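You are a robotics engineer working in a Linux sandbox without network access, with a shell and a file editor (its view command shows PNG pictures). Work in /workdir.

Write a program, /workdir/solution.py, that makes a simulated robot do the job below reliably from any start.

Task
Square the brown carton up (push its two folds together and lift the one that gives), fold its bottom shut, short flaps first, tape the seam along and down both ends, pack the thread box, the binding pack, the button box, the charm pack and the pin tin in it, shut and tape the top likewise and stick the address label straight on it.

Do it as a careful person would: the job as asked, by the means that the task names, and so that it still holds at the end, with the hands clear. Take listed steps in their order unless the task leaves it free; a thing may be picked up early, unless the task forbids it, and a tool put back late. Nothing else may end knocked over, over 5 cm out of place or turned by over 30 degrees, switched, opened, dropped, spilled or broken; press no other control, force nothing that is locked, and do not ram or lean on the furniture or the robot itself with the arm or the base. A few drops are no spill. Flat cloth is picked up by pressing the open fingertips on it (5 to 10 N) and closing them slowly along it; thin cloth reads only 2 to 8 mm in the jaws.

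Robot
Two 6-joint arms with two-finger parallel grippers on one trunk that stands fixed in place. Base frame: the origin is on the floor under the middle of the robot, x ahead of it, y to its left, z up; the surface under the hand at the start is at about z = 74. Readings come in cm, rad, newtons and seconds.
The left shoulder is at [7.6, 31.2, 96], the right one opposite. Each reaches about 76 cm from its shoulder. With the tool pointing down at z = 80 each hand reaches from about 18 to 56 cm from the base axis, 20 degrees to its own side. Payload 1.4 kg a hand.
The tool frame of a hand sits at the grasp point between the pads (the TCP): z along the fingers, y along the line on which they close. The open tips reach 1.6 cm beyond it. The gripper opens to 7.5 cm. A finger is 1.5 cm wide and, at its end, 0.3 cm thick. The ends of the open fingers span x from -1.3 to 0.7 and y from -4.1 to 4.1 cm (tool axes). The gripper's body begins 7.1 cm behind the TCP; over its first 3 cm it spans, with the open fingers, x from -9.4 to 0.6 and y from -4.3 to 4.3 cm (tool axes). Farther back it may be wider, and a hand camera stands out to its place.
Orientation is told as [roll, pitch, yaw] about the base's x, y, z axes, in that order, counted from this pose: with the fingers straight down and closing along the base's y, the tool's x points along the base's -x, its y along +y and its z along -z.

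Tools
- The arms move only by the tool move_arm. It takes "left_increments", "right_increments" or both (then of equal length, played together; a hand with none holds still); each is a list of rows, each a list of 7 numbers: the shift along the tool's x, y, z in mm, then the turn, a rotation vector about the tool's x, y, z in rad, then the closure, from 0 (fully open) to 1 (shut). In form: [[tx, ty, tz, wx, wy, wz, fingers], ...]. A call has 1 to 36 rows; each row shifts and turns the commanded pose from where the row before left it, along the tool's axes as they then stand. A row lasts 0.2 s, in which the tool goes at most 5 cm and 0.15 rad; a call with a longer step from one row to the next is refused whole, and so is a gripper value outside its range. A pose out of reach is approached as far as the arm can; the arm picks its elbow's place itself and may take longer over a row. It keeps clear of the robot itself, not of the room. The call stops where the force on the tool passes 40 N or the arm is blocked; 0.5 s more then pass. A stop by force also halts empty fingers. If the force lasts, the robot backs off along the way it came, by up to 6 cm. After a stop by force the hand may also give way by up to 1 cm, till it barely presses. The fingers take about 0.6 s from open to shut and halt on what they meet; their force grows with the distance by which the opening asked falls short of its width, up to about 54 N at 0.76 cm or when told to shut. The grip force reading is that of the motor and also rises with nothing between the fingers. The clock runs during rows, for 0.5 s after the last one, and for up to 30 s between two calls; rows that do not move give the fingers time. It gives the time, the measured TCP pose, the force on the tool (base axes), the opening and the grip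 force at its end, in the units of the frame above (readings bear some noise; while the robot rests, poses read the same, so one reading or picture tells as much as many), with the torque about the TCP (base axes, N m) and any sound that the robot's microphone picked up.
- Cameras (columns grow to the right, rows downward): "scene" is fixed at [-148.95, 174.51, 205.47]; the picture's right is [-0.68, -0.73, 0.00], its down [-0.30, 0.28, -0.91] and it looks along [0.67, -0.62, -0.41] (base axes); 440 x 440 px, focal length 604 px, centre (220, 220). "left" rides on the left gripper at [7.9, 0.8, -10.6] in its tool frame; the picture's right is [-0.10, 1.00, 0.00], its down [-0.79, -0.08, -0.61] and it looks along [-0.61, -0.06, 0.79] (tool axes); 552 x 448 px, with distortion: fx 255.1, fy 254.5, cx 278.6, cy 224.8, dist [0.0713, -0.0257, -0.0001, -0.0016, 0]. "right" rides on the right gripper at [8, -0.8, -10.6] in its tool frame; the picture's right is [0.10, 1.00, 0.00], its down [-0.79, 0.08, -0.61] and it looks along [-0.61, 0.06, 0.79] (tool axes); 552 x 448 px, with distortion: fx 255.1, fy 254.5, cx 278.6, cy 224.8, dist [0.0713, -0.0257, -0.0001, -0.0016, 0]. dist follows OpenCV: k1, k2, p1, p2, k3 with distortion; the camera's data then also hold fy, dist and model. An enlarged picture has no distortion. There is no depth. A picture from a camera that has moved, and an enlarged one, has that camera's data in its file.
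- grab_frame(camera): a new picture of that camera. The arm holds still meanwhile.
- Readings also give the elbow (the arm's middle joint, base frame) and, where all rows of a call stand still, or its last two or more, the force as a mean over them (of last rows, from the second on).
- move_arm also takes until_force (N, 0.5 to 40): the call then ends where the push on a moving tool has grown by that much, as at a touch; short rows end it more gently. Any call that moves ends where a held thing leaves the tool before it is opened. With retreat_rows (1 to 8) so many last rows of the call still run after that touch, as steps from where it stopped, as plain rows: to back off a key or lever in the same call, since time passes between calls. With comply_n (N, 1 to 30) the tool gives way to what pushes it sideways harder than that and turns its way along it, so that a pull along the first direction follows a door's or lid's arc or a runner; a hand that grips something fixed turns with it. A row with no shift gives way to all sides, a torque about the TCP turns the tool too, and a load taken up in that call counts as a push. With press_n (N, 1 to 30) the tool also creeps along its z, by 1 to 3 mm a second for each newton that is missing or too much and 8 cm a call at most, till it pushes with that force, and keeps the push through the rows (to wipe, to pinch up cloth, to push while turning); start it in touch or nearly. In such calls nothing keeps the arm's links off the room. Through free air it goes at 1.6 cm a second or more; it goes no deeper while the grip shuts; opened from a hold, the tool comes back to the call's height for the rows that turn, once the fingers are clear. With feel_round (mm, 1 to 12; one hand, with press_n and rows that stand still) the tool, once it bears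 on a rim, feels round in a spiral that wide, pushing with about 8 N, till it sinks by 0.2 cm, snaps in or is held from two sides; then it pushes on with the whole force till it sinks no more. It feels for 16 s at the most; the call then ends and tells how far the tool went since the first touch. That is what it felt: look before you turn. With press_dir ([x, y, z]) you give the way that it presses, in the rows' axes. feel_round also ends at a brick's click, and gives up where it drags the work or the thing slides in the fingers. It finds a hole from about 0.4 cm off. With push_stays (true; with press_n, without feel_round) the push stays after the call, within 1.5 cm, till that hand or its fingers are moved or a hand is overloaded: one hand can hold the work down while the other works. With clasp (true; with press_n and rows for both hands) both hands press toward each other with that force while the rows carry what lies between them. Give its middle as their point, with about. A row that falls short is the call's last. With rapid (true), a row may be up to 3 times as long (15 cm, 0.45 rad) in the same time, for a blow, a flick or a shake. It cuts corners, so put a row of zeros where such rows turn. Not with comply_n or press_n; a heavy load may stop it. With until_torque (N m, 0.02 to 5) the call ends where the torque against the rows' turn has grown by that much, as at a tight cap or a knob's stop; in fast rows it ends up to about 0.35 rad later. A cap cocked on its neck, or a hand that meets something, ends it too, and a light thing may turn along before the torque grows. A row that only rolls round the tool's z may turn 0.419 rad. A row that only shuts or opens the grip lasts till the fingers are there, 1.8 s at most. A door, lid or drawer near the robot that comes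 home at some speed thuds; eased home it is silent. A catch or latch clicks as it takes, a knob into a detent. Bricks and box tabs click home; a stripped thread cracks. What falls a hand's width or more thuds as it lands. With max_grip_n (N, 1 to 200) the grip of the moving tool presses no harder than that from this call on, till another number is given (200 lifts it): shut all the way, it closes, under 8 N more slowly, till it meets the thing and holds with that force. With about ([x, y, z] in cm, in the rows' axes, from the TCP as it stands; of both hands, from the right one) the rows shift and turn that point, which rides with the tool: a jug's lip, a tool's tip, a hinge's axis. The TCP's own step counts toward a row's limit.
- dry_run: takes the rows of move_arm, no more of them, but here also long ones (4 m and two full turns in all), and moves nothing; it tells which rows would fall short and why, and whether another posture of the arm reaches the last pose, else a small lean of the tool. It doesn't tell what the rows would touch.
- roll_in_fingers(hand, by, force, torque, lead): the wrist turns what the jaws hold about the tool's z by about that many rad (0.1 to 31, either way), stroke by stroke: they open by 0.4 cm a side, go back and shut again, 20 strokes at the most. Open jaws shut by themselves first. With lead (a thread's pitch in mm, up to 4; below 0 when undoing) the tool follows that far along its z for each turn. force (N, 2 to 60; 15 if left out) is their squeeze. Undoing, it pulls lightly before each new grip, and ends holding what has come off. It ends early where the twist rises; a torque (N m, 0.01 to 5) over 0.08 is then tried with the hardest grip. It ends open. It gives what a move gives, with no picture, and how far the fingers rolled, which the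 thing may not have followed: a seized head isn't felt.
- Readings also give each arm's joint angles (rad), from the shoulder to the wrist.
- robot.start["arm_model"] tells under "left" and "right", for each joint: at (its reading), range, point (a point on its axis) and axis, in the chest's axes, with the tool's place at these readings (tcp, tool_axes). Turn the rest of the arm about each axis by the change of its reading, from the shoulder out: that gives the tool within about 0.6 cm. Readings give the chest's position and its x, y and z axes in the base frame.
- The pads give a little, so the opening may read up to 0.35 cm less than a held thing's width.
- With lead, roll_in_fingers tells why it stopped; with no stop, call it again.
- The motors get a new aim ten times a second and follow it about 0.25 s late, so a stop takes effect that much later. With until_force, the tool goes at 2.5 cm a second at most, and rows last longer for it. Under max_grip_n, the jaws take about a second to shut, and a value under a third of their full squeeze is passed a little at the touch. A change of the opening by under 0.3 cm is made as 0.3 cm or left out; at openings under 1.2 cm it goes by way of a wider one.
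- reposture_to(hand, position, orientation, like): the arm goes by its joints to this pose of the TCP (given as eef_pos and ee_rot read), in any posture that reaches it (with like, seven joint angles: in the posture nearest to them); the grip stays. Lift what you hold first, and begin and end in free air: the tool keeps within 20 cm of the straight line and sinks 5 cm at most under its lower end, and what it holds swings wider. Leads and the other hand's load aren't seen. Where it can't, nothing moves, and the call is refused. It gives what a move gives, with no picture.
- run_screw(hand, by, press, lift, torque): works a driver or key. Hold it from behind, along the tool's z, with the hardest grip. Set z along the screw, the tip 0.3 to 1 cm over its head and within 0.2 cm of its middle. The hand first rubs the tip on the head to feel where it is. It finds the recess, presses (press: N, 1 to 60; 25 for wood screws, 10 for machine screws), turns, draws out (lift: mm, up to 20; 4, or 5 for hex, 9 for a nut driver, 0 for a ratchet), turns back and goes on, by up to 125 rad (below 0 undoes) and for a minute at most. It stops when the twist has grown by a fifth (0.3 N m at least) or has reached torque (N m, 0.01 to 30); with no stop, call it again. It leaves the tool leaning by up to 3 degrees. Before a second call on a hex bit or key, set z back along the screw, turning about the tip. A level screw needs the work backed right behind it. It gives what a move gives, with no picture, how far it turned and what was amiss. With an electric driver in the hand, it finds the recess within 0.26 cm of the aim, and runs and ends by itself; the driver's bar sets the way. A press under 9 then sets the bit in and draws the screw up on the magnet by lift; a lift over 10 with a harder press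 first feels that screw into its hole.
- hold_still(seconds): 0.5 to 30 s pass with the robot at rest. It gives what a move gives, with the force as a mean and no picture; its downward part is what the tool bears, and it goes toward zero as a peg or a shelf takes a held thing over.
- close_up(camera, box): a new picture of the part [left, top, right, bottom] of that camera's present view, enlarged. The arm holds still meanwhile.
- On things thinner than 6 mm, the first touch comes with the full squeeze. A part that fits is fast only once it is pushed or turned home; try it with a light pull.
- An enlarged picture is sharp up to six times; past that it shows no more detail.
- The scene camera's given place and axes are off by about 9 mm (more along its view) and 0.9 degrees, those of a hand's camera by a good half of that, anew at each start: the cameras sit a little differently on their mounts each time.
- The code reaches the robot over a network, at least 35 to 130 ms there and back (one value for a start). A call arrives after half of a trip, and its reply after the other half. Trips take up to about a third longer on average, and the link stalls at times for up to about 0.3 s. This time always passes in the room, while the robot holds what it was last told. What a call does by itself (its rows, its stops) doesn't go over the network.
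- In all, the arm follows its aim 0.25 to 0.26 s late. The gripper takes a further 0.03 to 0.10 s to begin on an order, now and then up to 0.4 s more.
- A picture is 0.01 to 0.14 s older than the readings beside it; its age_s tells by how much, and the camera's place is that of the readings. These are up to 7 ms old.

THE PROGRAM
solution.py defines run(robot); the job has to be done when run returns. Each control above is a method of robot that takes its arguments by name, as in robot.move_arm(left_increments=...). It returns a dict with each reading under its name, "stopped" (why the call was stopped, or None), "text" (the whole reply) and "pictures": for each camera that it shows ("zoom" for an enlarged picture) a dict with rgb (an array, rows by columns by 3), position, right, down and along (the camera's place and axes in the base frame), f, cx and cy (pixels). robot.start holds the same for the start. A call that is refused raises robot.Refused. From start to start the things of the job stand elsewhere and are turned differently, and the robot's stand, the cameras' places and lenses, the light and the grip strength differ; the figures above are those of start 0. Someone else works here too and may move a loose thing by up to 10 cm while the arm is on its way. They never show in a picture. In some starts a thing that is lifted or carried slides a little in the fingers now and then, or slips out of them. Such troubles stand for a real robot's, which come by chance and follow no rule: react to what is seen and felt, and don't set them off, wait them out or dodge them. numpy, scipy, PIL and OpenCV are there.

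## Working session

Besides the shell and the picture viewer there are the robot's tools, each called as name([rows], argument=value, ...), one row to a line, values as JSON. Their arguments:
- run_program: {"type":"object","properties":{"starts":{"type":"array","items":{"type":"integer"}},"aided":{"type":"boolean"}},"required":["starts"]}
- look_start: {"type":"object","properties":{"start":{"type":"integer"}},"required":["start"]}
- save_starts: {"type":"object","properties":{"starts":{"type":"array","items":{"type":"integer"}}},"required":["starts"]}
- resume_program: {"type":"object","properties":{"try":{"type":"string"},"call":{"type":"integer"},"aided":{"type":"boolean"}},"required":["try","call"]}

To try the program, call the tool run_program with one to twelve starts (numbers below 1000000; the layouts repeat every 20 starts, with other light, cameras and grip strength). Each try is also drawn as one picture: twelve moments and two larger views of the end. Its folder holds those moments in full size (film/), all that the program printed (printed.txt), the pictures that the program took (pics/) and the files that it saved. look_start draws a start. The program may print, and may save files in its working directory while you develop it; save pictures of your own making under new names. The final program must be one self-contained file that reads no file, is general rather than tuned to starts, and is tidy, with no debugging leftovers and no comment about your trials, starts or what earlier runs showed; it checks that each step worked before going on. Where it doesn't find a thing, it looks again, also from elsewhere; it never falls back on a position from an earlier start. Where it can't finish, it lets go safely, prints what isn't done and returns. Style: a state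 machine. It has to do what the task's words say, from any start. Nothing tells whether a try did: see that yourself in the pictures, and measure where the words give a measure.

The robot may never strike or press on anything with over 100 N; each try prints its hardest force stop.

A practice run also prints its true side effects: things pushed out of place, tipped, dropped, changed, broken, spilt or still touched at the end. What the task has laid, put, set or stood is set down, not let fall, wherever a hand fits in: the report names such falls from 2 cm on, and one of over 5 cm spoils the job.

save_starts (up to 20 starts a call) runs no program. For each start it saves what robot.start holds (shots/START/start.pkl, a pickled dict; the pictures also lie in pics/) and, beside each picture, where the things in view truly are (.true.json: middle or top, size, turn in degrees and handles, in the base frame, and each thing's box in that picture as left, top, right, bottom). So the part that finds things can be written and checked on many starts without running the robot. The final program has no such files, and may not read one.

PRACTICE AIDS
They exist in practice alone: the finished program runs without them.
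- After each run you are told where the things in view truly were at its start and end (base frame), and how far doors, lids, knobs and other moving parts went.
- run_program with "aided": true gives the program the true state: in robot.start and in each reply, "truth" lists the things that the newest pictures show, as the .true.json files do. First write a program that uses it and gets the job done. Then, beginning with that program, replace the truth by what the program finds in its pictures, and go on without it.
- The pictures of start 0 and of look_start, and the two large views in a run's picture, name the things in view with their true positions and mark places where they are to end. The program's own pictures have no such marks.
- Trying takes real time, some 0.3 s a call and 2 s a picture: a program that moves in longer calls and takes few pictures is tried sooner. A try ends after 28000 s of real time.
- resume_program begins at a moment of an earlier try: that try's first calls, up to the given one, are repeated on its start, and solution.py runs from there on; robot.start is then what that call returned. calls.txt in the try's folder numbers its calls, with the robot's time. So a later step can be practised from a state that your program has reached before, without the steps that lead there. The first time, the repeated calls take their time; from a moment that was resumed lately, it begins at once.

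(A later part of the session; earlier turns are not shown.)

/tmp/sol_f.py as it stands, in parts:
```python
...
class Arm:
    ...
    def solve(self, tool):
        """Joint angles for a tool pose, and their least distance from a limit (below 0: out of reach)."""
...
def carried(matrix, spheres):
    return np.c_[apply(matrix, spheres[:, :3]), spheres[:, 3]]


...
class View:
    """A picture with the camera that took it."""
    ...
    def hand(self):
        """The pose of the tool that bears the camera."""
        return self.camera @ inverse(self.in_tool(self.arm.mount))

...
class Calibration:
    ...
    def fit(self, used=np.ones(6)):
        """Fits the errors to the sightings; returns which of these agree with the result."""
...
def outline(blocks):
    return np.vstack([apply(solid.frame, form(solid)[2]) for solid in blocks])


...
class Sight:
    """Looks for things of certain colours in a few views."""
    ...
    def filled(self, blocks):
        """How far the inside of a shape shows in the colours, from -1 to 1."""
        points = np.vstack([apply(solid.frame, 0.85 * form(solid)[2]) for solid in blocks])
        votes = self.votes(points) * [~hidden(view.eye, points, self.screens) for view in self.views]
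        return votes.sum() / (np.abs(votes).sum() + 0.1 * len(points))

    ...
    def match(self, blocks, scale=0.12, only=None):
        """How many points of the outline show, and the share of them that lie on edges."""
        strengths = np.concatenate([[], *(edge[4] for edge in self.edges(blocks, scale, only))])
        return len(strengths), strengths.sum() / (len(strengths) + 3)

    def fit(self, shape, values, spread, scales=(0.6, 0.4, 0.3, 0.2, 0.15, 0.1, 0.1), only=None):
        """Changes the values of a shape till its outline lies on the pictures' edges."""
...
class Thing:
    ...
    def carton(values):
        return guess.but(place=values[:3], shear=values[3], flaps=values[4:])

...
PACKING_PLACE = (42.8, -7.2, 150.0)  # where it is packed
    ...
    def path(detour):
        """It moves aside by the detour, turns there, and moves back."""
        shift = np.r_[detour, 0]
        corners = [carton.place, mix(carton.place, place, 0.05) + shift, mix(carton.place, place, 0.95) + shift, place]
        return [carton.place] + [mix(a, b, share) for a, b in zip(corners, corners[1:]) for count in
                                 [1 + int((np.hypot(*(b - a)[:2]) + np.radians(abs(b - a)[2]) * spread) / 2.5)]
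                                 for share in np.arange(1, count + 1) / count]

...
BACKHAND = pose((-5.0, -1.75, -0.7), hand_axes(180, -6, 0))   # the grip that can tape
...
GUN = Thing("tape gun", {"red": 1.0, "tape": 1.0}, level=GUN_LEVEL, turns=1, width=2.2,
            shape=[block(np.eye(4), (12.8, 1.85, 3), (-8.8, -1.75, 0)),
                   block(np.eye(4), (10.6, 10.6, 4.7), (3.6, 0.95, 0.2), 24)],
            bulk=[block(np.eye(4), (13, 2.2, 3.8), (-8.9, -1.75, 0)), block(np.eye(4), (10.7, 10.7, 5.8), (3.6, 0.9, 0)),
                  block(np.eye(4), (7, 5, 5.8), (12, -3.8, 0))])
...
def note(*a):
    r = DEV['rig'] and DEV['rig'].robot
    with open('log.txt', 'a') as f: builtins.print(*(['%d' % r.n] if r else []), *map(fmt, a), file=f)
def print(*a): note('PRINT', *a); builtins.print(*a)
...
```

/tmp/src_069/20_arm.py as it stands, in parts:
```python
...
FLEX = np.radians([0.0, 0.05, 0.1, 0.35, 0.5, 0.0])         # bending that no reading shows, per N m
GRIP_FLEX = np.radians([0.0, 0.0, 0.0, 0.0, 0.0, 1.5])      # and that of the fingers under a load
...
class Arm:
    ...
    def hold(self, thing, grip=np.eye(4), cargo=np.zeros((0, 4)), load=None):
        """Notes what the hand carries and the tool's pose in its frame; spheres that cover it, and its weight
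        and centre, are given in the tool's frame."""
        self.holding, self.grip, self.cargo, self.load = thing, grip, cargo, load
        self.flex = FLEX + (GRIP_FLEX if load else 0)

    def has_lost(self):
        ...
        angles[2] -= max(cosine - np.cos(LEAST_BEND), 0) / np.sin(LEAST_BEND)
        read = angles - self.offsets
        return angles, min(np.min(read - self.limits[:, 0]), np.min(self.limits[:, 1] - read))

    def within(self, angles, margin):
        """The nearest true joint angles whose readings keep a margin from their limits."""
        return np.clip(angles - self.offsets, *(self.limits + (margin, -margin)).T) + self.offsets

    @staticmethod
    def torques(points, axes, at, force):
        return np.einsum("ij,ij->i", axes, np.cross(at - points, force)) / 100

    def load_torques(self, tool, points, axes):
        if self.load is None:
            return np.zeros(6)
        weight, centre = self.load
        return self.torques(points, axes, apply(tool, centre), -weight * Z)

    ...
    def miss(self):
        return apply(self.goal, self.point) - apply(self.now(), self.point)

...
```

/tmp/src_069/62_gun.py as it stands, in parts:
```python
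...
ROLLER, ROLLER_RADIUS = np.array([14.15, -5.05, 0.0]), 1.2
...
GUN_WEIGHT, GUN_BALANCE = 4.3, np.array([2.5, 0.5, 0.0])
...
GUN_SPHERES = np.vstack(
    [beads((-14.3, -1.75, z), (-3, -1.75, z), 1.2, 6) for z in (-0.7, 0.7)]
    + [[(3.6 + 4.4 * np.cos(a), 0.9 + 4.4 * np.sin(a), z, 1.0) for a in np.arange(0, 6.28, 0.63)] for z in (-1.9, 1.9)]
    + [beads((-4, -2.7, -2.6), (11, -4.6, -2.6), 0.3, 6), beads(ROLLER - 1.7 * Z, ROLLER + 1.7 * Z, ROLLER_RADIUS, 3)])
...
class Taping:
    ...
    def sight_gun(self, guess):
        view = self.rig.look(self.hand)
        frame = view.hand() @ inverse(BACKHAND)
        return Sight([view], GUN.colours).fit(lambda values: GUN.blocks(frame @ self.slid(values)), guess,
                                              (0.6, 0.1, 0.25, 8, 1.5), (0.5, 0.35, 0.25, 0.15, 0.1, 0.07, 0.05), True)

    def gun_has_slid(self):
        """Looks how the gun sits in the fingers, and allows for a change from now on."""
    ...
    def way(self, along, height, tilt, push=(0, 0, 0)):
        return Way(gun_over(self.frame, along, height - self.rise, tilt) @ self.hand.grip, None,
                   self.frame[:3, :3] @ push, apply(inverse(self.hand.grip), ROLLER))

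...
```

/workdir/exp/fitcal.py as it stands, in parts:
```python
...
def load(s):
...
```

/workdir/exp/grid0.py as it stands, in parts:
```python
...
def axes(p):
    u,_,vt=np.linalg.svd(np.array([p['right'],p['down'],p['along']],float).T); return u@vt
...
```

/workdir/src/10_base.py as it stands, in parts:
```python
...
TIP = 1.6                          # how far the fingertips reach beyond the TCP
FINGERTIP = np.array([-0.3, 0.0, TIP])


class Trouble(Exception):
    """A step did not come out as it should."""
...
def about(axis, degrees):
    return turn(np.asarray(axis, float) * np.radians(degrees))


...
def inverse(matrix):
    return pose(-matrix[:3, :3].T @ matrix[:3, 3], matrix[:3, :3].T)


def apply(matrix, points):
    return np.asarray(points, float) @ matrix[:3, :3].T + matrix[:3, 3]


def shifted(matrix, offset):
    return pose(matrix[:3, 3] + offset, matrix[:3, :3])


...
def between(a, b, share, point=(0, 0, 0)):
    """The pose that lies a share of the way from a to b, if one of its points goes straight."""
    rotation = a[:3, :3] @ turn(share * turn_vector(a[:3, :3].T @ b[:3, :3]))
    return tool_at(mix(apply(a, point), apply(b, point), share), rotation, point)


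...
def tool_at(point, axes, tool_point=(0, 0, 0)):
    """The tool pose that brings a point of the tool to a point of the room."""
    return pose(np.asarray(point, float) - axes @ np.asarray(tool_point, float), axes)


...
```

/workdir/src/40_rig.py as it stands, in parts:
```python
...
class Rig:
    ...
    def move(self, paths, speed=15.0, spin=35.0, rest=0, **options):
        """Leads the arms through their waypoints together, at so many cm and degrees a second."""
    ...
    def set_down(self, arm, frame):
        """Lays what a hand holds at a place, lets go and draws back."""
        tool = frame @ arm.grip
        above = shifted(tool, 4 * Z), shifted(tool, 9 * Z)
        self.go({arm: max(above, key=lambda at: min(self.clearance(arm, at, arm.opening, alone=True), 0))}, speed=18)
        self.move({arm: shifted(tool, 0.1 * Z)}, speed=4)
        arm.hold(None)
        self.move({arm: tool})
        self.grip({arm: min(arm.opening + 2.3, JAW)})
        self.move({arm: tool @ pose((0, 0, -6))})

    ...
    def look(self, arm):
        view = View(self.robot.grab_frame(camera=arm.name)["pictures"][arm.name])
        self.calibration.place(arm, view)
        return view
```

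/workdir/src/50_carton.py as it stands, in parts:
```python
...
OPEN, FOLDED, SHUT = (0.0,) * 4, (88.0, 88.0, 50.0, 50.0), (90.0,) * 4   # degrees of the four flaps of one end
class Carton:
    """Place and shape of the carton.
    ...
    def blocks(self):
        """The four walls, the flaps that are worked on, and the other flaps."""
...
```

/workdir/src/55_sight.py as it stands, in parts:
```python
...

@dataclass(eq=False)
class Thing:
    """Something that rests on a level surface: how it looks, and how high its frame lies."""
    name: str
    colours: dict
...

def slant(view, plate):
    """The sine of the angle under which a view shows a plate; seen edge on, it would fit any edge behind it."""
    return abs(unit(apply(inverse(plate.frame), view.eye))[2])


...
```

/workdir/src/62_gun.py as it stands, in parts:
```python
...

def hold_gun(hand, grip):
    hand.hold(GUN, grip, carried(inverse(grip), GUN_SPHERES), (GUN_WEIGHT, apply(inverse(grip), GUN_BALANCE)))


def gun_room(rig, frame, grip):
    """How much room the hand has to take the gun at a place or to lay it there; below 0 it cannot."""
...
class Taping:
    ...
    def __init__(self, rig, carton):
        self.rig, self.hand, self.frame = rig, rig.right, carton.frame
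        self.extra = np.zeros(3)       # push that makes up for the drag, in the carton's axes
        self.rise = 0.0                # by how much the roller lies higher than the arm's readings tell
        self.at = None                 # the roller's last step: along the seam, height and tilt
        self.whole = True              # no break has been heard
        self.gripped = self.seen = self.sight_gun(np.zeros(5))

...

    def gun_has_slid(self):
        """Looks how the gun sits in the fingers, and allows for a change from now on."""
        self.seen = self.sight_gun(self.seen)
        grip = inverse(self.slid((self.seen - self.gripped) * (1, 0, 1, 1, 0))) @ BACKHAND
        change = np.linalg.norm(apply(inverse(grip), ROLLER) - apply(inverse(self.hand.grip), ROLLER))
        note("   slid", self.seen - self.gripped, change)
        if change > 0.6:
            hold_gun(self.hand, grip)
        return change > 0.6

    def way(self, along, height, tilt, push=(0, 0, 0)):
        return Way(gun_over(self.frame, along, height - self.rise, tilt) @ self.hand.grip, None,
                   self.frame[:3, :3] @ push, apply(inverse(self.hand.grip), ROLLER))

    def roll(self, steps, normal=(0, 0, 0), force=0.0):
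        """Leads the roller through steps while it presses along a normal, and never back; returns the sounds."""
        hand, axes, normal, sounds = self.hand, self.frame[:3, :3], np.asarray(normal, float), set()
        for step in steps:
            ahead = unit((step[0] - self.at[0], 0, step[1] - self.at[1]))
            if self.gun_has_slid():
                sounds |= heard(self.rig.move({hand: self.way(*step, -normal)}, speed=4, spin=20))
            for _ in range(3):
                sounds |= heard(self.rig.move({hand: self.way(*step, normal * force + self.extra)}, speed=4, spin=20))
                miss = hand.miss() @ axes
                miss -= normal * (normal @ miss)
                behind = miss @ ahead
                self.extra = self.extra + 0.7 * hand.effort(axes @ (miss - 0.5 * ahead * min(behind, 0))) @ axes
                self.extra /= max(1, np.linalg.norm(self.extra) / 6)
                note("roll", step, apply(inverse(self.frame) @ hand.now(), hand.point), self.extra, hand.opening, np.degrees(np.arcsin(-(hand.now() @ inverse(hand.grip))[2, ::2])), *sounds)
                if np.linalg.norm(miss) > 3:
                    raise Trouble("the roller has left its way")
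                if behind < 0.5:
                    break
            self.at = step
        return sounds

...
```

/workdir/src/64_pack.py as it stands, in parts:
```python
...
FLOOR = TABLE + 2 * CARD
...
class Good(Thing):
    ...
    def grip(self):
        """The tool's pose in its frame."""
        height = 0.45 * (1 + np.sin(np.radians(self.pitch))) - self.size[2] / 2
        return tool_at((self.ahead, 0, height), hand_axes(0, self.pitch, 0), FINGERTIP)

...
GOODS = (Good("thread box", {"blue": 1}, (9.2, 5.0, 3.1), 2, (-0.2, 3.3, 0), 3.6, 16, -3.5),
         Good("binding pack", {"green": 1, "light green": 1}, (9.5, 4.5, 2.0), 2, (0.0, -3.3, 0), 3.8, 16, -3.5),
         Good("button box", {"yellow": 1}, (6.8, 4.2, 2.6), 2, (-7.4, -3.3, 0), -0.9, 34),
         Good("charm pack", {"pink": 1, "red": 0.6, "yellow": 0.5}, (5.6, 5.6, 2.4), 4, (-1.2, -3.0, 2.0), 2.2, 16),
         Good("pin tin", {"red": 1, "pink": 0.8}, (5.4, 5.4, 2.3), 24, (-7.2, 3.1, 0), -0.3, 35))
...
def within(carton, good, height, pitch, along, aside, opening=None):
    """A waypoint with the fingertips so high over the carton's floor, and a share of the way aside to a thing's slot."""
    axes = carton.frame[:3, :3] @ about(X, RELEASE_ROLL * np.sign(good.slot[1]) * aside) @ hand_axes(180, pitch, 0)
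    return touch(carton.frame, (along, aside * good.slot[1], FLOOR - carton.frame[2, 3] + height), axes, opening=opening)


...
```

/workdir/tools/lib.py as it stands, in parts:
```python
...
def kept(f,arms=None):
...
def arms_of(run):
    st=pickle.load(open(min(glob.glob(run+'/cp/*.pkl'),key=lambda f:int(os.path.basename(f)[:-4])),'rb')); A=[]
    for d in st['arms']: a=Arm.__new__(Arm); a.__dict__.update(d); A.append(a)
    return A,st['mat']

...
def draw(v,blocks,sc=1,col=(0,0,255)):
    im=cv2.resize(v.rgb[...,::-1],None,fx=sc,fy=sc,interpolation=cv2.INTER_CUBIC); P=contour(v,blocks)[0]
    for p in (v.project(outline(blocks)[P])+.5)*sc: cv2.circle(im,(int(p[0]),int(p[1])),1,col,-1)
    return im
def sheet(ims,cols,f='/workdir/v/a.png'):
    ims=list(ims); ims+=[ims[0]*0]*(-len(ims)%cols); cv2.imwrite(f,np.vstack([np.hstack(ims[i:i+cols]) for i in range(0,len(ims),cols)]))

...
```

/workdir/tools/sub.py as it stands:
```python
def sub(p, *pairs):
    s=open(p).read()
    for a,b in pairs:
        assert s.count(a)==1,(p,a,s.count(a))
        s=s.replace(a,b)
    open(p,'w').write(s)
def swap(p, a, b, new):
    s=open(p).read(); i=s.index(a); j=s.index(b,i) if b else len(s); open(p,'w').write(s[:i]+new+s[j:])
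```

```bash
cd /workdir; cat runs/073_start32/pics/195_right.json; cat > /tmp/h1.py <<'E'
exec(open('/workdir/tools/lib.py').read())
def pics_by_call(run):
    calls=[int(l.split()[0]) for l in open(run+'/calls.txt') if 'grab_frame' in l or 'close_up' in l]
    F=[f for f in sorted(glob.glob(run+'/pics/*.png'),key=lambda f:int(os.path.basename(f).split('_')[0])) if '/000_' not in f]
    assert len(calls)==len(F),(len(calls),len(F)); return dict(zip(calls,F))
def gun_views(run):
    """list of tapings, each a list of (call, view, logged)"""
    A,_=arms_of(run); ref=[v for v in kept(sorted(glob.glob(run+'/k/*carton.pkl'))[1],A)['views'] if v.side<0][0]; P=pics_by_call(run); out=[]
    def mk(c):
        j=json.load(open(P[c][:-4]+'.json')); j['rgb']=cv2.imread(P[c])[...,::-1]; v=View(j); v.arm=A[1]; v.mounted=ref.mounted; v.opening=2.18; v.call=c; return v
    prev=None
    for l in open(run+'/log.txt'):
        w=l.split()
        if w[1:3]==['tape','gun'] and len(w)==4 and int(w[0])+1 in P: out.append([mk(int(w[0])+1)])
        if w[1]=='slid': out[-1].append(mk(int(w[0])))
    return [t for t in out if len(t)>1]
E
cat > /tmp/t1.py <<'E'
exec(open('/tmp/h1.py').read())
for r in ('073_start32',):
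    T=gun_views('runs/'+r); print([len(t) for t in T])
E
python3 /tmp/t1.py
```

```text
{"position": [56.84, -29.98, 99.63], "right": [-0.8603, 0.5078, -0.0447], "down": [-0.3051, -0.4428, 0.8432], "along": [0.4084, 0.739, 0.5359], "f": 255.1, "cx": 278.6, "cy": 224.8, "fy": 254.5, "dist": [0.0713, -0.0257, -0.0001, -0.0016, 0], "model": "radial", "age_s": 0.092}[23, 23]
```

```bash
cd /workdir; cp -r src /tmp/src_073; cat > /tmp/t1.py <<'E'
exec(open('/tmp/h1.py').read())
def slid(grip,values): return tool_at(grip[:3,3]+values[:3],about(Y,values[3])@about(Z,values[4]),grip[:3,3])
def fits(v,thing,grip,turns):
    frame=v.hand()@inverse(grip); s=Sight([v],thing.colours); B=lambda x: thing.blocks(frame@slid(grip,x)); out=[]
    for t in turns:
        x=s.fit(B,(0,0,0,t,0),(0.6,0.1,0.4,8,1.5),(0.5,0.35,0.25,0.15,0.1,0.07,0.05),True)
        out.append((x,s.match(B(x),0.08,True),s.filled(B(x)),B(x)))
    return out
if __name__=='__main__':
  T=gun_views('runs/073_start32'); ims=[]
  for v in [T[0][0],T[0][1],T[0][12],T[1][1]]:
    t0=time.time(); F=fits(v,GUN,BACKHAND,range(-15,61,15)); print(v.call,time.time()-t0)
    for x,m,f,B in F: print('  ',x,m[0],round(m[1],2),round(f,2))
    ims.append(draw(v,max(F,key=lambda r:r[1][1]+.5*r[2])[3])[:300])
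  sheet(ims,2)
E
python3 /tmp/t1.py
```

```text
158 0.21359539031982422
   [  0.68  -0.01  -0.12 -16.05   0.85] 48 0.25 0.66
   [ 0.26 -0.02 -0.11 -1.29  0.82] 48 0.73 0.73
   [-0.52 -0.1  -0.01 13.28 -3.16] 48 0.52 0.8
   [ 0.56  0.02  0.01 18.65 -0.41] 55 0.37 0.77
   [-0.38 -0.03  0.35 46.35 -0.16] 66 0.3 0.87
   [ 0.46  0.    0.15 63.63  0.81] 96 0.22 0.86
164 0.1507115364074707
   [  0.25  -0.04  -0.08 -17.62   0.28] 48 0.25 -0.48
   [ 0.11  0.09 -0.02 -0.56  0.44] 37 0.25 -0.34
   [ 0.36  0.1  -0.43 23.08  2.09] 60 0.55 0.57
   [ 0.39  0.13 -1.01 27.11 -0.01] 59 0.83 0.67
   [ 0.37  0.16 -0.01 36.57 -0.33] 59 0.55 0.5
   [ 0.17  0.07 -0.22 61.03  1.58] 96 0.33 0.38
200 0.1486973762512207
   [  0.19  -0.02  -0.12 -17.61  -0.57] 39 0.22 -0.4
   [-0.07  0.06 -0.21  2.59  1.34] 46 0.41 -0.27
   [ 0.44  0.19  0.3  17.58 -0.95] 63 0.5 0.69
   [ 0.36  0.09 -1.1  27.48  0.45] 60 0.83 0.67
   [ 0.45  0.15  0.38 39.56 -0.27] 59 0.54 0.54
   [ 0.27  0.09  0.12 61.89  0.19] 94 0.32 0.4
262 0.15573501586914062
   [  0.1   -0.05  -0.01 -14.37   0.38] 50 0.26 0.17
   [ 0.34  0.1  -0.22 -1.37  0.17] 41 0.83 0.53
   [-0.6  -0.1  -0.15 12.55 -1.48] 52 0.49 0.66
   [-0.48  0.02  0.31 39.4   0.32] 61 0.31 0.81
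   [-0.27 -0.01  0.25 45.84 -0.02] 64 0.31 0.82
   [ 0.45  0.06  0.09 62.06  0.55] 94 0.22 0.84
```

View /workdir/v/a.png

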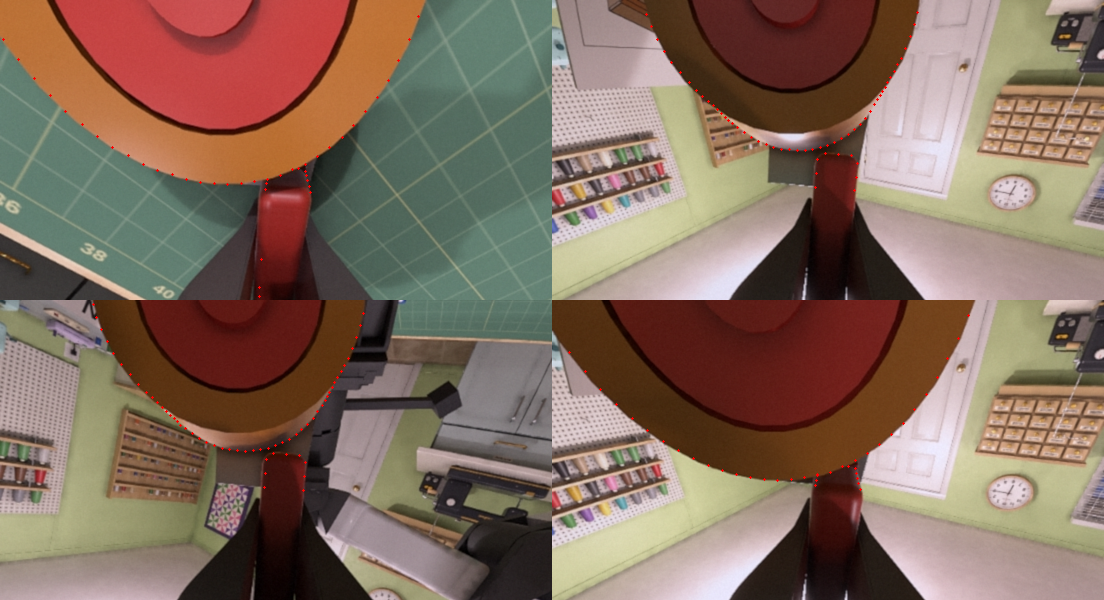

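```bash
cd /workdir; cat > /tmp/t2.py <<'E'
exec(open('/tmp/t1.py').read().split("if __name__")[0])
for r in sorted(glob.glob('runs/073_start*'))[int(sys.argv[1])::2]:
  for T in gun_views(r):
    R=[]
    for v in T:
        F=fits(v,GUN,BACKHAND,range(-20,61,10)); b=max(F,key=lambda r:r[1][1]+.2*r[2]); o=max(f[1][1]+.2*f[2] for f in F if abs(f[0][3]-b[0][3])>5)
        R.append((b[0][3],b[0][2],b[1][1],b[1][1]+.2*b[2]-o))
    R=np.array(R); print(r[-2:],'turn',R[:,0].round().astype(int),'minmatch %.2f first %.2f margin %.2f'%(R[:,2].min(),R[0,2],R[:,3].min()))
E
(python3 /tmp/t2.py 0 > /tmp/o0 & python3 /tmp/t2.py 1 > /tmp/o1; wait; cat /tmp/o0 /tmp/o1)
```

```text
30 turn [1 3 3 3 4 3 3 3 4 4 4 0 0 0 4 0 1 1 4 3 3 4 3] minmatch 0.81 first 0.84 margin 0.02
30 turn [2 3 4 3 4 3 3 3 4 4 3 2 4 1 3 1 5 5 4 4 4 4 4] minmatch 0.80 first 0.84 margin 0.25
32 turn [-2 27 27 27 28 28 28 28 28 27 27 32 27 28 27 27 31 31 27 27 27 28 26] minmatch 0.60 first 0.76 margin 0.01
32 turn [-2  2  5  5  5  5  2  2  2  2  2  2  3  5  5  6  5  5  5  5 -2  5  5] minmatch 0.80 first 0.80 margin 0.01
34 turn [2 1 2 1 2 2 2 2 1 2 2 2 8 6 6 6 6 6 1 1 1 5 5] minmatch 0.76 first 0.82 margin 0.00
34 turn [ 3  2 -1 -1 -1 -1  3 -1 -1  0 -1 -1 -1 -1 -1 -1 -1 -1 -1 -1 -1  3 -1] minmatch 0.76 first 0.83 margin 0.01
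36 turn [-2  2  2  2  2  3  3  2 -2  3  3  7  8  8 -3  3  8  8  8  8  8  8  8] minmatch 0.78 first 0.82 margin 0.01
36 turn [-2  3  2  2  2  3  2  2  2  2 -3  8  8  8  7 -2  8  8  8  9  9 -2 -2] minmatch 0.79 first 0.81 margin 0.02
38 turn [-1  0 -1 -1 -1 -1 -1 -1 -1 -1 -1 -1 -1 -1 -1 -1 -1 -1 -1 -1 -1 -1 -1] minmatch 0.81 first 0.82 margin 0.09
38 turn [-1  1  1  5  4  4  4  4  5  1  1  2  1  2  2  1  2  2  2  2  2  2  2] minmatch 0.81 first 0.85 margin 0.03
40 turn [7 8 8 8 8 8 8 8 8 8 8 8 9 9 9 9 9 9 9 9 9 9 9] minmatch 0.87 first 0.87 margin 0.22
40 turn [ 1  4  4  4  4  4  4  1  4  4  0 -2  4 -2  4  0  4 -1  4  0  4  4  0] minmatch 0.79 first 0.83 margin 0.00
31 turn [ 2  1  1  1  1  0  3  2  3  1  2 -2  5  6  5  5  4  5 -1  4  4  4  4] minmatch 0.80 first 0.81 margin 0.00
31 turn [-2 -2 -2  3 -2 -2  2  1 -2 -2 -2 -2 -2 -2 -2 -3  4 -2 -2 -2 -2  2 -2] minmatch 0.80 first 0.81 margin 0.01
33 turn [ 0  0  2  2  3  2  0  0  0  0  0  0  4  8  0 -1 -3  0  0  0  0  0  0] minmatch 0.79 first 0.82 margin 0.00
33 turn [ 1  1  1  1  2  1  2  2  1  1  1  1  1  1  0 -2  0 -2 -2 -2 -2 -2  2] minmatch 0.80 first 0.83 margin 0.10
35 turn [ 2  2  2  2  2  2  2  2  2  2  5  2 18  2  2  2  2  1  2  2  2  2  2] minmatch 0.77 first 0.84 margin 0.00
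35 turn [4 1 4 4 3 4 0 4 4 3 4 3 7 8 4 4 4 4 4 4 4 4 0] minmatch 0.78 first 0.81 margin 0.02
37 turn [1 1 1 1 1 1 5 1 1 1 1 1 1 1 1 1 9 1 4 5 5 1 1] minmatch 0.76 first 0.82 margin 0.00
39 turn [-3  3  2  2  3  3  2  2  3  4  3  2  7  8  6  3  8  8  8  8  8  8  8] minmatch 0.75 first 0.77 margin 0.00
39 turn [ 7  7  5  3  3  2  2 -3 -3  6  7  6  7  8  7  7  8  8  8  8  8  8  8] minmatch 0.79 first 0.84 margin 0.02
41 turn [ 3  1  3  3  1  1  2  4  1  1  3  3  4  4  4 -3  4 -2 -2  4  4  3  4] minmatch 0.81 first 0.84 margin 0.00
41 turn [4 6 5 5 4 2 5 6 3 5 6 5 6 6 6 6 7 7 7 7 7 7 6] minmatch 0.83 first 0.83 margin 0.02
```

```bash
cd /workdir; cat > /tmp/t3.py <<'E'
exec(open('/tmp/t1.py').read().split("if __name__")[0])
A,_=arms_of('runs/073_start32'); g=GOODS[1]; ims=[]
for f in sorted(glob.glob('runs/074_start32/k/*_m.pkl'))[:4]:
    v=kept(f,A)['views'][0]; F=fits(v,g,g.grip(),range(-70,21,10)); print(f)
    for x,m,fl,B in F: print('  ',x,m[0],round(m[1],2),round(fl,2))
    ims.append(draw(v,max(F,key=lambda r:r[1][1]+.2*r[2])[3])[:300])
sheet(ims,2)
E
python3 /tmp/t3.py
```

```text
runs/074_start32/k/413_m.pkl
   [ -0.11  -0.01   0.23 -70.82  -0.18] 40 0.26 0.28
   [ -0.27   0.     0.29 -59.19  -0.36] 42 0.34 0.33
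   [  0.14  -0.04   0.33 -53.78  -0.66] 40 0.32 0.25
   [ -0.24  -0.02   0.32 -19.37  -1.07] 40 0.59 0.49
   [ 0.29 -0.04 -0.45 -2.04 -1.1 ] 48 0.89 0.45
   [ 0.3  -0.04 -0.46 -1.94 -1.1 ] 48 0.89 0.45
   [ 0.3  -0.04 -0.46 -1.88 -1.09] 48 0.89 0.45
   [ 0.3  -0.04 -0.46 -1.83 -1.1 ] 48 0.89 0.45
   [ 0.3  -0.04 -0.46 -1.77 -1.09] 48 0.89 0.45
   [ 0.38 -0.1  -0.18  9.02  0.88] 45 0.43 0.15
runs/074_start32/k/415_m.pkl
   [  0.35  -0.16   0.21 -64.42   0.92] 41 0.72 0.14
   [  0.34  -0.18  -0.15 -59.04   0.9 ] 41 0.64 0.16
   [  0.43  -0.14  -0.64 -45.84   2.01] 42 0.73 0.31
   [ -0.07  -0.12  -0.91 -44.46   2.07] 45 0.77 0.29
   [ -0.29   0.    -0.7  -38.54   1.23] 44 0.64 0.12
   [ -0.18   0.    -0.71 -36.23   0.9 ] 44 0.66 0.04
   [  0.17   0.07  -0.63 -19.26   0.98] 42 0.57 -0.09
   [ 0.32  0.04 -0.27 -1.97  0.31] 47 0.46 -0.19
   [ 0.32  0.03 -0.49  3.84 -0.33] 46 0.47 -0.12
   [ 0.31  0.05 -0.34 15.63 -1.62] 44 0.35 -0.18
runs/074_start32/k/417_m.pkl
   [  0.3   -0.05   0.35 -63.98   0.27] 40 0.64 -0.43
   [  0.23  -0.05  -0.08 -58.83   0.51] 42 0.66 -0.37
   [  0.45   0.    -0.56 -45.39   1.8 ] 42 0.71 -0.33
   [ -0.02  -0.04  -0.85 -44.07   1.44] 44 0.71 -0.22
   [ -0.1   -0.02  -1.05 -37.09   0.24] 46 0.65 -0.19
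   [  0.02   0.05  -0.87 -32.68  -0.27] 44 0.56 -0.3
   [  0.1    0.05  -0.87 -30.76  -0.57] 44 0.58 -0.34
   [ 0.65 -0.1  -1.23 -5.29  3.72] 51 0.56 -0.27
   [ 0.04  0.03 -0.32 11.15  0.04] 46 0.34 -0.63
   [-0.36 -0.04  0.12 16.67  0.81] 45 0.38 -0.59
runs/074_start32/k/419_m.pkl
   [ -0.36   0.05   0.43 -72.22  -1.24] 40 0.41 -0.18
   [ -0.27   0.03   0.21 -57.15  -0.38] 42 0.37 -0.09
   [  0.44  -0.03   0.5  -44.63  -1.73] 39 0.43 -0.19
   [  0.3   -0.07   0.19 -22.82  -0.26] 40 0.66 -0.09
   [  0.57  -0.03  -0.01 -14.26   0.84] 46 0.61 -0.14
   [ 0.08 -0.04 -0.4  -9.88  0.51] 50 0.62 0.02
   [-0.18 -0.06 -0.68 -6.87  0.17] 51 0.9 0.13
   [-0.17 -0.06 -0.68 -6.75  0.15] 50 0.89 0.13
   [ 0.31 -0.07 -0.89 -3.66  0.01] 51 0.76 0.03
   [ 0.97 -0.02 -1.16  2.79  0.78] 49 0.78 -0.01
```

View /workdir/v/a.png

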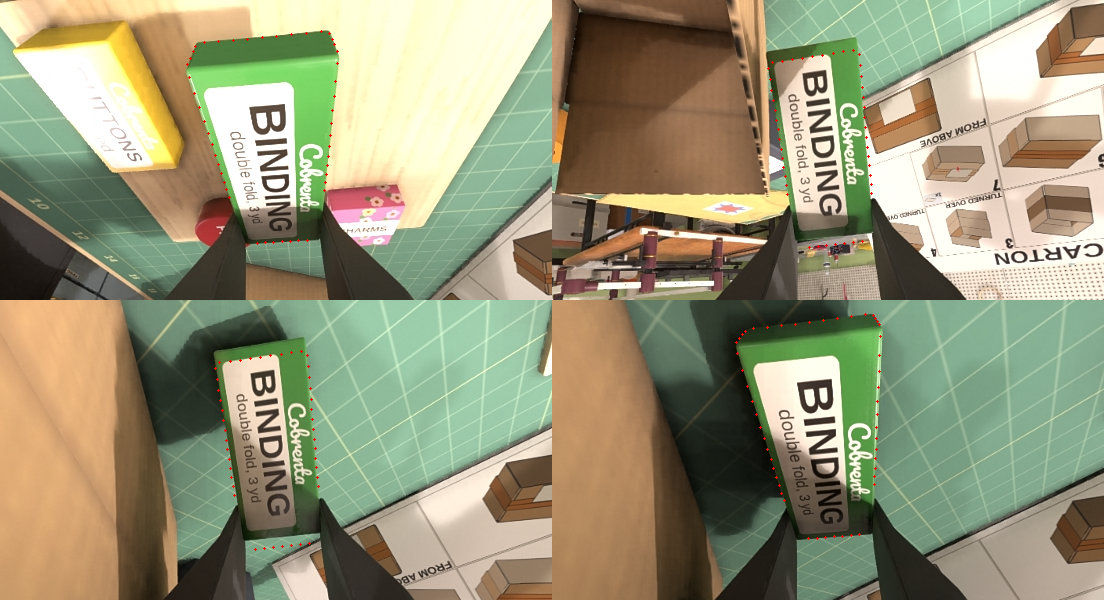

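```bash
cd /workdir; cat src/50_carton.py | head -60; cat > /tmp/t4.py <<'E'
exec(open('/workdir/tools/lib.py').read())
A,_=arms_of('runs/073_start32'); L=A[0]; c=Carton(PACKING_PLACE,False,under=SHUT); g=GOODS[1]
print(FLOOR, max(outline(c.blocks())[:,2]))
for h in (22,25,28,30):
    print(h,[ (p,a,round(L.solve(within(c,g,h,p,a,0).tool)[1],2)) for p in (40,50,60) for a in (-5,-2)])
E
python3 /tmp/t4.py
```

```text
# ---------------------------------------------------------------- the carton's shape

LENGTH, WIDTH, HEIGHT = 23.7, 16.7, 10.1   # outside of the walls
CARD, FLAP = 0.35, 8.0
SHORT_HINGE, LONG_HINGE = 4.7, 5.1         # above the middle of the walls
LID = LONG_HINGE + CARD                    # outer face of the shut flaps, with a little to spare
OUTWARD = np.array([X, -X, Y, -Y])         # the two short walls, then the two long ones
FLAT_SHEAR = 88.0
OPEN, FOLDED, SHUT = (0.0,) * 4, (88.0, 88.0, 50.0, 50.0), (90.0,) * 4   # degrees of the four flaps of one end


class Carton:
    """Place and shape of the carton.

    Its frame lies in the middle of the walls, with x along the long ones and z out of the end that is
    worked on. It lies on the long wall at +y, or stands with that end up. Shear is how far it is from
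    square; flaps and under tell how far the flaps of that end and of the other one are bent inward.
    """

    def __init__(self, place, lying, shear=0.0, flaps=OPEN, under=OPEN):
        self.place, self.lying, self.shear = np.array(place, float), lying, shear
        self.flaps, self.under = np.array(flaps, float), np.array(under, float)
        self.depth = LONG_HINGE + (FLAP if self.under[2] < 45 else CARD / 2)
        height = CARD + (WIDTH / 2 - CARD) * np.cos(np.radians(shear)) if lying else self.depth
        self.frame = flat_pose(*self.place[:2], TABLE + height, self.place[2])
        if lying:
            self.frame = self.frame @ pose(axes=about(X, -90))

    def but(self, **changes):
        now = dict(place=self.place, lying=self.lying, shear=self.shear, flaps=self.flaps, under=self.under)
        return Carton(**{**now, **changes})

    def blocks(self):
        """The four walls, the flaps that are worked on, and the other flaps."""
        slant = about(Z, -self.shear)
        walls, flaps, under = [], [], []
        for index, outward in enumerate(OUTWARD):
            short = index < 2
            normal = slant @ outward if short else outward
            middle = (outward * (LENGTH / 2 - CARD) if short else slant @ outward * (WIDTH / 2 - CARD))
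            middle = middle + normal * CARD / 2
            edge = np.array([-normal[1], normal[0], 0])
            span = (WIDTH if short else LENGTH) - 2 * CARD
            walls.append(block(self.frame @ pose(middle, np.array([edge, Z, normal]).T), (span, HEIGHT, CARD)))
            for up, degrees, plates in ((1, self.flaps[index], flaps), (-1, self.under[index], under)):
                cos, sin = np.cos(np.radians(degrees)), np.sin(np.radians(degrees))
                axes = np.array([up * edge, up * cos * Z - sin * normal, cos * normal + up * sin * Z]).T
                hinge = pose(middle + up * Z * (SHORT_HINGE if short else LONG_HINGE), axes)
                plates.append(block(self.frame @ hinge, (span - 0.3, FLAP, CARD), (0, FLAP / 2, 0)))
        return walls + flaps + under

    def holds(self, point):
        """Whether a point lies well within the walls, or a little above them."""
        return np.all(np.abs(apply(inverse(self.frame), point)) < (LENGTH / 2 - 1.5, WIDTH / 2 - 1.5, 9))

    def near(self, place, distance, degrees):
        return np.hypot(*(self.place - place)[:2]) < distance and abs(self.place[2] - place[2]) < degrees
74.7 92.375
22 [(40, -5, np.float64(0.5)), (40, -2, np.float64(0.73)), (50, -5, np.float64(0.87)), (50, -2, np.float64(1.04)), (60, -5, np.float64(1.15)), (60, -2, np.float64(1.27))]
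25 [(40, -5, np.float64(0.31)), (40, -2, np.float64(0.59)), (50, -5, np.float64(0.76)), (50, -2, np.float64(0.94)), (60, -5, np.float64(1.06)), (60, -2, np.float64(1.21))]
28 [(40, -5, np.float64(-0.01)), (40, -2, np.float64(0.4)), (50, -5, np.float64(0.62)), (50, -2, np.float64(0.81)), (60, -5, np.float64(0.96)), (60, -2, np.float64(1.11))]
30 [(40, -5, np.float64(-0.37)), (40, -2, np.float64(0.23)), (50, -5, np.float64(0.51)), (50, -2, np.float64(0.71)), (60, -5, np.float64(0.88)), (60, -2, np.float64(1.03))]
```

```bash
cd /workdir; cat src/66_label.py; grep -n "hold(\|\.load\|seize\|\.cargo\|hold_gun\|set_down" src/*.py | grep -v "^src/6[246]\|^src/20"; grep -n "def touch" -A8 src/60_fold.py; grep -n "def lift_off" -A8 src/60_fold.py; cat tools/sub.py
```

```text
# ---------------------------------------------------------------- the label

# Its frame lies in its middle, with x pointing away from the end that overhangs the feeder.
LABEL_LENGTH = 11.4
LABEL = Thing("address label", {"white": 1.0}, [block(np.eye(4), (11.6, 7.7, 0.02))], TABLE + 7.5, 2,
              bulk=[block(np.eye(4), (11.8, 12, 7.5), (2.6, 0, -3.8))])   # the feeder under it
LABEL_PINCH = -4.3
LABEL_ON_CARTON = flat_pose(0, 3.9, LONG_HINGE + CARD / 2, 180)   # beside the seam


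def pinch(frame, swing, along=LABEL_PINCH, rise=0.0, back=0.0):
    """The tool's pose with one finger under the label and one over it; the arm is swung aside by so many degrees."""
    axes = about(Z, swing) @ about(Y, 22) @ np.array([-Y, -Z, X]).T
    return frame @ tool_at((along, 0, rise) - back * about(Z, swing) @ X, axes, FINGERTIP)


def take_label(rig, frame):
    """Pinches the label's free end and peels it off; returns the swing of the grip."""
    hand = rig.right

    def room(swing):
        return min(min(rig.clearance(hand, pinch(frame, swing, back=back), 3, skip=(LABEL.name,)), 2.0) for back in (0, 4))

    swing = max((0, 6, -6, 12, -12, 18), key=room)
    rig.go({hand: Way(pinch(frame, swing, back=4.2), 3)})
    rig.move({hand: pinch(frame, swing)}, speed=4, rest=1)
    rig.grip({hand: 0})
    rig.move({hand: [pinch(frame, swing, rise=9), pinch(frame, swing, rise=12, back=1.5)]}, speed=4)
    note("label", swing, hand.opening)
    hand.hold(LABEL, pinch(np.eye(4), swing), np.vstack([beads((x, 0, 2), (x, 2.5, 11.5), 1, 5) for x in (-3.3, -0.3, 2.7)]))
    return swing


def on_label(frame, x, y, rise, force=0.0):
    return touch(frame, (x, y, rise), frame[:3, :3] @ hand_axes(80, -13, -18), -force * Z, 0)


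def lay_label(rig, frame, swing):
    """Sets the label's far end down first, and lets go of the near end while the left hand holds it."""
    left, right = rig.arms
    free = LABEL_LENGTH / 2 - LABEL_PINCH + 0.25

    def held(degrees):
        return pinch(frame, swing, LABEL_LENGTH / 2 - free * np.cos(np.radians(degrees)), free * np.sin(np.radians(degrees)))

    rig.go({right: shifted(held(35), 4 * Z)}, speed=12)
    for degrees in (35, 25, 12, 3.5):
        rig.move({right: held(degrees)}, speed=3, rest=1)
    right.hold(None)
    rig.go({left: on_label(frame, 2, 0, 3)})
    rig.move({left: [on_label(frame, 2, 0, 0.3), on_label(frame, 2, 0, 0.3, 10)]}, speed=4)
    rig.move({right: Way(held(4), 1.2)}, rest=2)
    rig.move({right: [pinch(frame, swing, rise=1, back=1), pinch(frame, swing, rise=1, back=5)]}, speed=3)
    rig.move({right: pinch(frame, swing, rise=5, back=8)})
    lift_off(rig, [left])
    rig.go({arm: rest_pose(arm) for arm in rig.arms})


def press_label(rig, frame):
    """Dabs the label down all over; rubbing it would drag the carton along."""
    spots = [(x, y * (-1) ** row) for row, x in enumerate(np.linspace(4.7, -4.7, 6)) for y in (-2.5, 0, 2.5)]
    rig.go({rig.left: on_label(frame, *spots[0], 3)})
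    rig.move({rig.left: [on_label(frame, *spot, rise, force) for spot in spots
                         for rise, force in ((1.3, 0), (0.3, 8), (0.3, 8), (1.3, 0))]}, speed=6)
    lift_off(rig, [rig.left])
src/25_space.py:47:    hand = np.vstack([hand_spheres(arm.side, round(opening, 1)), arm.cargo])
src/40_rig.py:172:        tools = self.route(arm, arm.eased(way.tool, way.point), arm.opening if len(arm.cargo) else opening)
src/40_rig.py:215:    def seize(self, arm, thing, force):
src/40_rig.py:229:    def set_down(self, arm, frame):
src/40_rig.py:235:        arm.hold(None)
src/60_fold.py:146:    hand.load = (CARTON_WEIGHT, apply(inverse(grip), (0, 0, 0)))
src/60_fold.py:149:    hand.load = None
src/90_job.py:282:        self.rig.set_down(arm, frame)
src/90_job.py:378:                arm.hold(None)
20:def touch(frame, point, axes, force=(0, 0, 0), opening=None):
21-    """A waypoint with the fingertips at a point of a frame, pushing with a force in its axes."""
22-    return Way(tool_at(apply(frame, point), axes, FINGERTIP), opening, frame[:3, :3] @ force)
23-
24-
25-def together(steps):
26-    return {arm: [step[arm] for step in steps] for arm in steps[0]}
27-
28-
29:def lift_off(rig, arms, offset=(0, 0, 3)):
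30-    """Ends the hands' push and lifts them."""
31-    rig.move({arm: [Way(arm.goal), shifted(arm.goal, offset)] for arm in arms}, speed=6)
32-
33-
34-def drag(rig, carton, place):
35-    """Slides the carton over the mat under two fingertips; it is flat, or its long flaps are bent inward."""
36-    spread, aside, top = (10.5, 0.0, TABLE + 1.0) if carton.lying else (7.5, -3.2, carton.frame[2, 3] + LID)
37-    press, clear = (9.0, 3.0) if min(carton.flaps) > 80 or carton.lying else (12.0, 7.0)
def sub(p, *pairs):
    s=open(p).read()
    for a,b in pairs:
        assert s.count(a)==1,(p,a,s.count(a))
        s=s.replace(a,b)
    open(p,'w').write(s)
def swap(p, a, b, new):
    s=open(p).read(); i=s.index(a); j=s.index(b,i) if b else len(s); open(p,'w').write(s[:i]+new+s[j:])
```

```bash
cd /workdir; cat > /tmp/e1.py <<'E'
exec(open('/workdir/tools/sub.py').read())
sub('src/10_base.py',("FINGERTIP = np.array([-0.3, 0.0, TIP])\n","FINGERTIP = np.array([-0.3, 0.0, TIP])\nPAD = np.array([-0.3, 0.0, 0.8])   # about which a thing turns if it slides in the fingers\n"))
sub('src/20_arm.py',
("""        self.holding, self.grip, self.cargo, self.load = thing, grip, cargo, load
        self.flex = FLEX + (GRIP_FLEX if load else 0)
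""","""        self.holding, self.gripped, self.grip, self.cargo, self.load = thing, grip, grip, cargo, load
        self.flex = FLEX + (GRIP_FLEX if load else 0)

    def allow_for_slide(self, grip):
        \"\"\"Notes that the tool has come to another pose in the held thing's frame than it was gripped with.\"\"\"
        change = inverse(grip) @ self.grip
        self.grip, self.cargo = grip, carried(change, self.cargo)
        self.load = self.load and (self.load[0], apply(change, self.load[1]))
"""))
sub('src/40_rig.py',
('''        """Lays what a hand holds at a place, lets go and draws back."""
        tool = frame @ arm.grip
        above = shifted(tool, 4 * Z), shifted(tool, 9 * Z)
''','''        """Lays what a hand holds at a place, lets go and draws back; what has drooped turns level on its far end."""
        tool, end = frame @ arm.gripped, apply(arm.grip, max(arm.cargo[:, :3], key=np.linalg.norm))
        offsets = [apply(frame, end) - apply(tool @ inverse(between(arm.grip, arm.gripped, share, PAD)), end)
                   for share in (0, 0.3, 0.65)]
        arc = [shifted(tool, offset) for offset in offsets if offset[2] > 1] + [shifted(tool, 0.1 * Z)]
        above = shifted(arc[0], 4 * Z), shifted(arc[0], 9 * Z)
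'''),
("        self.move({arm: shifted(tool, 0.1 * Z)}, speed=4)\n","        self.move({arm: arc}, speed=4)\n"))
sub('src/55_sight.py',
('''

@dataclass(eq=False)
class Thing:''','''

def slid(grip, values):
    """What becomes of a grip if the thing shifts (x, y, z) and turns (degrees about y, z) in the tool's axes."""
    return grip @ inverse(tool_at(PAD + values[:3], about(Y, values[3]) @ about(Z, values[4]), PAD))


@dataclass(eq=False)
class Thing:'''),
('''

def slant(view''','''
    def in_hand(self, view, grip, guess=(0, 0, 0, 0, 0)):
        """How it has slid from a grip, as the view from that hand shows: about as guessed, or else swung far."""
        def blocks(values):
            return self.blocks(view.hand() @ inverse(slid(grip, values)))

        def fit(start):
            values = sight.fit(blocks, start, (0.6, 0.1, 0.3, 8, 1.5), (0.5, 0.35, 0.25, 0.15, 0.1, 0.07, 0.05), True)
            return values, sight.match(blocks(values), 0.08, True)[1]

        sight = Sight([view], self.colours)
        values, share = fit(guess)
        others = [fit((0, 0, 0.7, degrees, 0)) for degrees in range(-70, 71, 10)] if share < 0.7 else []
        note("   in hand", self.name, values, share, *max(others, key=lambda fitted: fitted[1], default=()))
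        return max([(values, share + 0.12)] + others, key=lambda fitted: fitted[1])[0]


def slant(view'''))
sub('src/62_gun.py',
('''def hold_gun(hand, grip):
    hand.hold(GUN, grip, carried(inverse(grip), GUN_SPHERES), (GUN_WEIGHT, apply(inverse(grip), GUN_BALANCE)))


''',''),
("    hold_gun(hand, grip)\n\n\ndef tape_shows","    hand.hold(GUN, grip, carried(inverse(grip), GUN_SPHERES), (GUN_WEIGHT, apply(inverse(grip), GUN_BALANCE)))\n\n\ndef tape_shows"),
("self.gripped = self.seen = self.sight_gun(np.zeros(5))","self.first_seen = self.seen = GUN.in_hand(rig.look(self.hand), BACKHAND)"))
swap('src/62_gun.py','    @staticmethod\n    def slid','    def way(self','''    def gun_has_slid(self):
        """Looks how the gun sits in the fingers, and allows for a small change from now on."""
        self.seen = GUN.in_hand(self.rig.look(self.hand), BACKHAND, self.seen)
        grip = slid(BACKHAND, (self.seen - self.first_seen) * (1, 0, 1, 1, 0))
        change = np.linalg.norm(apply(inverse(grip), ROLLER) - apply(inverse(self.hand.grip), ROLLER))
        note("   slid", self.seen - self.first_seen, change)
        if change > 0.6:
            self.hand.allow_for_slide(grip)
        if abs(self.seen[3] - self.first_seen[3]) > 13:
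            raise Trouble("the gun has swung round in the fingers")
        return change > 0.6

''')
sub('src/62_gun.py',
('''                miss = hand.miss() @ axes
                miss -= normal * (normal @ miss)
''','''                miss = hand.miss() @ axes
                if np.linalg.norm(miss) > 3.2:
                    raise Trouble("the roller has left its way")
                miss -= normal * (normal @ miss)
'''),
('''                if np.linalg.norm(miss) > 3:
                    raise Trouble("the roller has left its way")
                if behind''','''                if behind'''))
E
python3 /tmp/e1.py; cat > /tmp/t2.py <<'E'
exec(open('/tmp/h1.py').read())
for r in sorted(glob.glob('runs/073_start*'))[int(sys.argv[1])::2]:
  for T in gun_views(r):
    first=seen=GUN.in_hand(T[0],BACKHAND); R=[]; m=[SAID[3]]
    for v in T[1:]:
        seen=GUN.in_hand(v,BACKHAND,seen); m.append(SAID[3]); g=slid(BACKHAND,(seen-first)*(1,0,1,1,0)); R.append([seen[3]-first[3],np.linalg.norm(apply(inverse(g),ROLLER)-apply(inverse(BACKHAND),ROLLER))])
    R=np.array(R); old=[float(l.split()[-1]) for l in open(r+'/log.txt') if ' slid (' in l and T[0].call<int(l.split()[0])<=T[-1].call]
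    print(r[-2:],first.round(1),'turn %.1f..%.1f change max %.2f (old %.2f) minmatch %.2f'%(R[:,0].min(),R[:,0].max(),R[:,1].max(),max(old),min(m)))
E
(python3 /tmp/t2.py 0 > /tmp/o0 & python3 /tmp/t2.py 1 > /tmp/o1; wait; cat /tmp/o0 /tmp/o1); grep -h " roll (" runs/073_start3[^2]/log.txt runs/073_start4*/log.txt | python3 -c "
import sys,re,numpy as np
D=[]
for l in sys.stdin:
    g=re.findall(r'\(([^)]*)\)',l); a=np.array(g[0].split(),float); b=np.array(g[1].split(),float); D.append(np.linalg.norm([a[0]-b[0],b[1],a[1]-b[2]]))
print(len(D),np.sort(D)[-8:])"
```

```text
30 [ 0.3  0.   0.1 -1.   0.2] turn 0.3..1.0 change max 0.24 (old 0.35) minmatch 0.77
30 [ 0.1  0.   0.2 -1.5 -0. ] turn -0.1..0.6 change max 0.15 (old 0.29) minmatch 0.78
32 [ 0.3  0.   0.1  1.1 -0.8] turn -28.1..-12.2 change max 10.55 (old 2.50) minmatch 0.30
32 [ 0.3 -0.   0.2  1.3 -0.4] turn 0.5..1.6 change max 0.26 (old 0.28) minmatch 0.76
34 [ 0.1  0.  -0.1 -1.9  0.7] turn -0.7..0.4 change max 0.14 (old 0.29) minmatch 0.76
34 [-0.   0.   0.1  0.1  0.5] turn 0.2..1.0 change max 0.23 (old 0.26) minmatch 0.67
36 [0.2 0.  0.3 1.4 0.7] turn 1.2..3.0 change max 0.72 (old 0.73) minmatch 0.75
36 [0.1 0.  0.2 1.2 0.9] turn 1.2..2.3 change max 0.49 (old 0.37) minmatch 0.76
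38 [ 0.3  0.   0.   0.1 -1.2] turn 0.6..2.2 change max 0.44 (old 0.19) minmatch 0.80
38 [ 0.3  0.   0.1 -0.2 -0.3] turn -1.4..0.8 change max 0.69 (old 0.82) minmatch 0.78
40 [ 0.2  0.1  0.1 -3.   1. ] turn -7.0..-4.8 change max 1.85 (old 1.44) minmatch 0.82
40 [ 0.2  0.1 -0.1 -0.7  1.2] turn -0.1..4.3 change max 0.92 (old 0.72) minmatch 0.77
31 [0.4 0.1 0.1 0.6 0.3] turn 0.8..2.3 change max 0.52 (old 0.32) minmatch 0.74
31 [0.5 0.  0.  1.7 0.4] turn -0.1..1.0 change max 0.25 (old 0.16) minmatch 0.76
33 [ 0.1  0.   0.1 -0.2 -0.1] turn 0.0..4.4 change max 0.90 (old 0.62) minmatch 0.77
33 [-0.3  0.   0.1 -1.4  0.4] turn -0.9..0.6 change max 0.21 (old 0.20) minmatch 0.78
35 [-0.2  0.  -0.  -1.8  0.5] turn -0.6..0.2 change max 0.15 (old 0.26) minmatch 0.75
35 [ 0.1  0.   0.2 -1.1  0.8] turn 0.6..1.7 change max 0.40 (old 0.34) minmatch 0.77
37 [-0.  -0.   0.1 -1.3 -0.1] turn -0.5..0.6 change max 0.18 (old 0.14) minmatch 0.77
39 [0.2 0.  0.3 2.  0. ] turn 0.8..2.7 change max 0.70 (old 0.63) minmatch 0.75
39 [ 0.6  0.   0.1  2.7 -0.5] turn 0.5..0.8 change max 0.28 (old 0.16) minmatch 0.75
41 [ 0.   0.1  0.2 -0.4  0.6] turn 1.1..4.6 change max 1.00 (old 0.61) minmatch 0.81
41 [ 0.3  0.1 -0.  -1.8  0.7] turn -0.5..4.6 change max 1.01 (old 0.26) minmatch 0.79
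494 [1.28039057 1.30545011 1.30701951 1.31495247 1.37844115 1.38336546
 1.767088   2.74756256]
```

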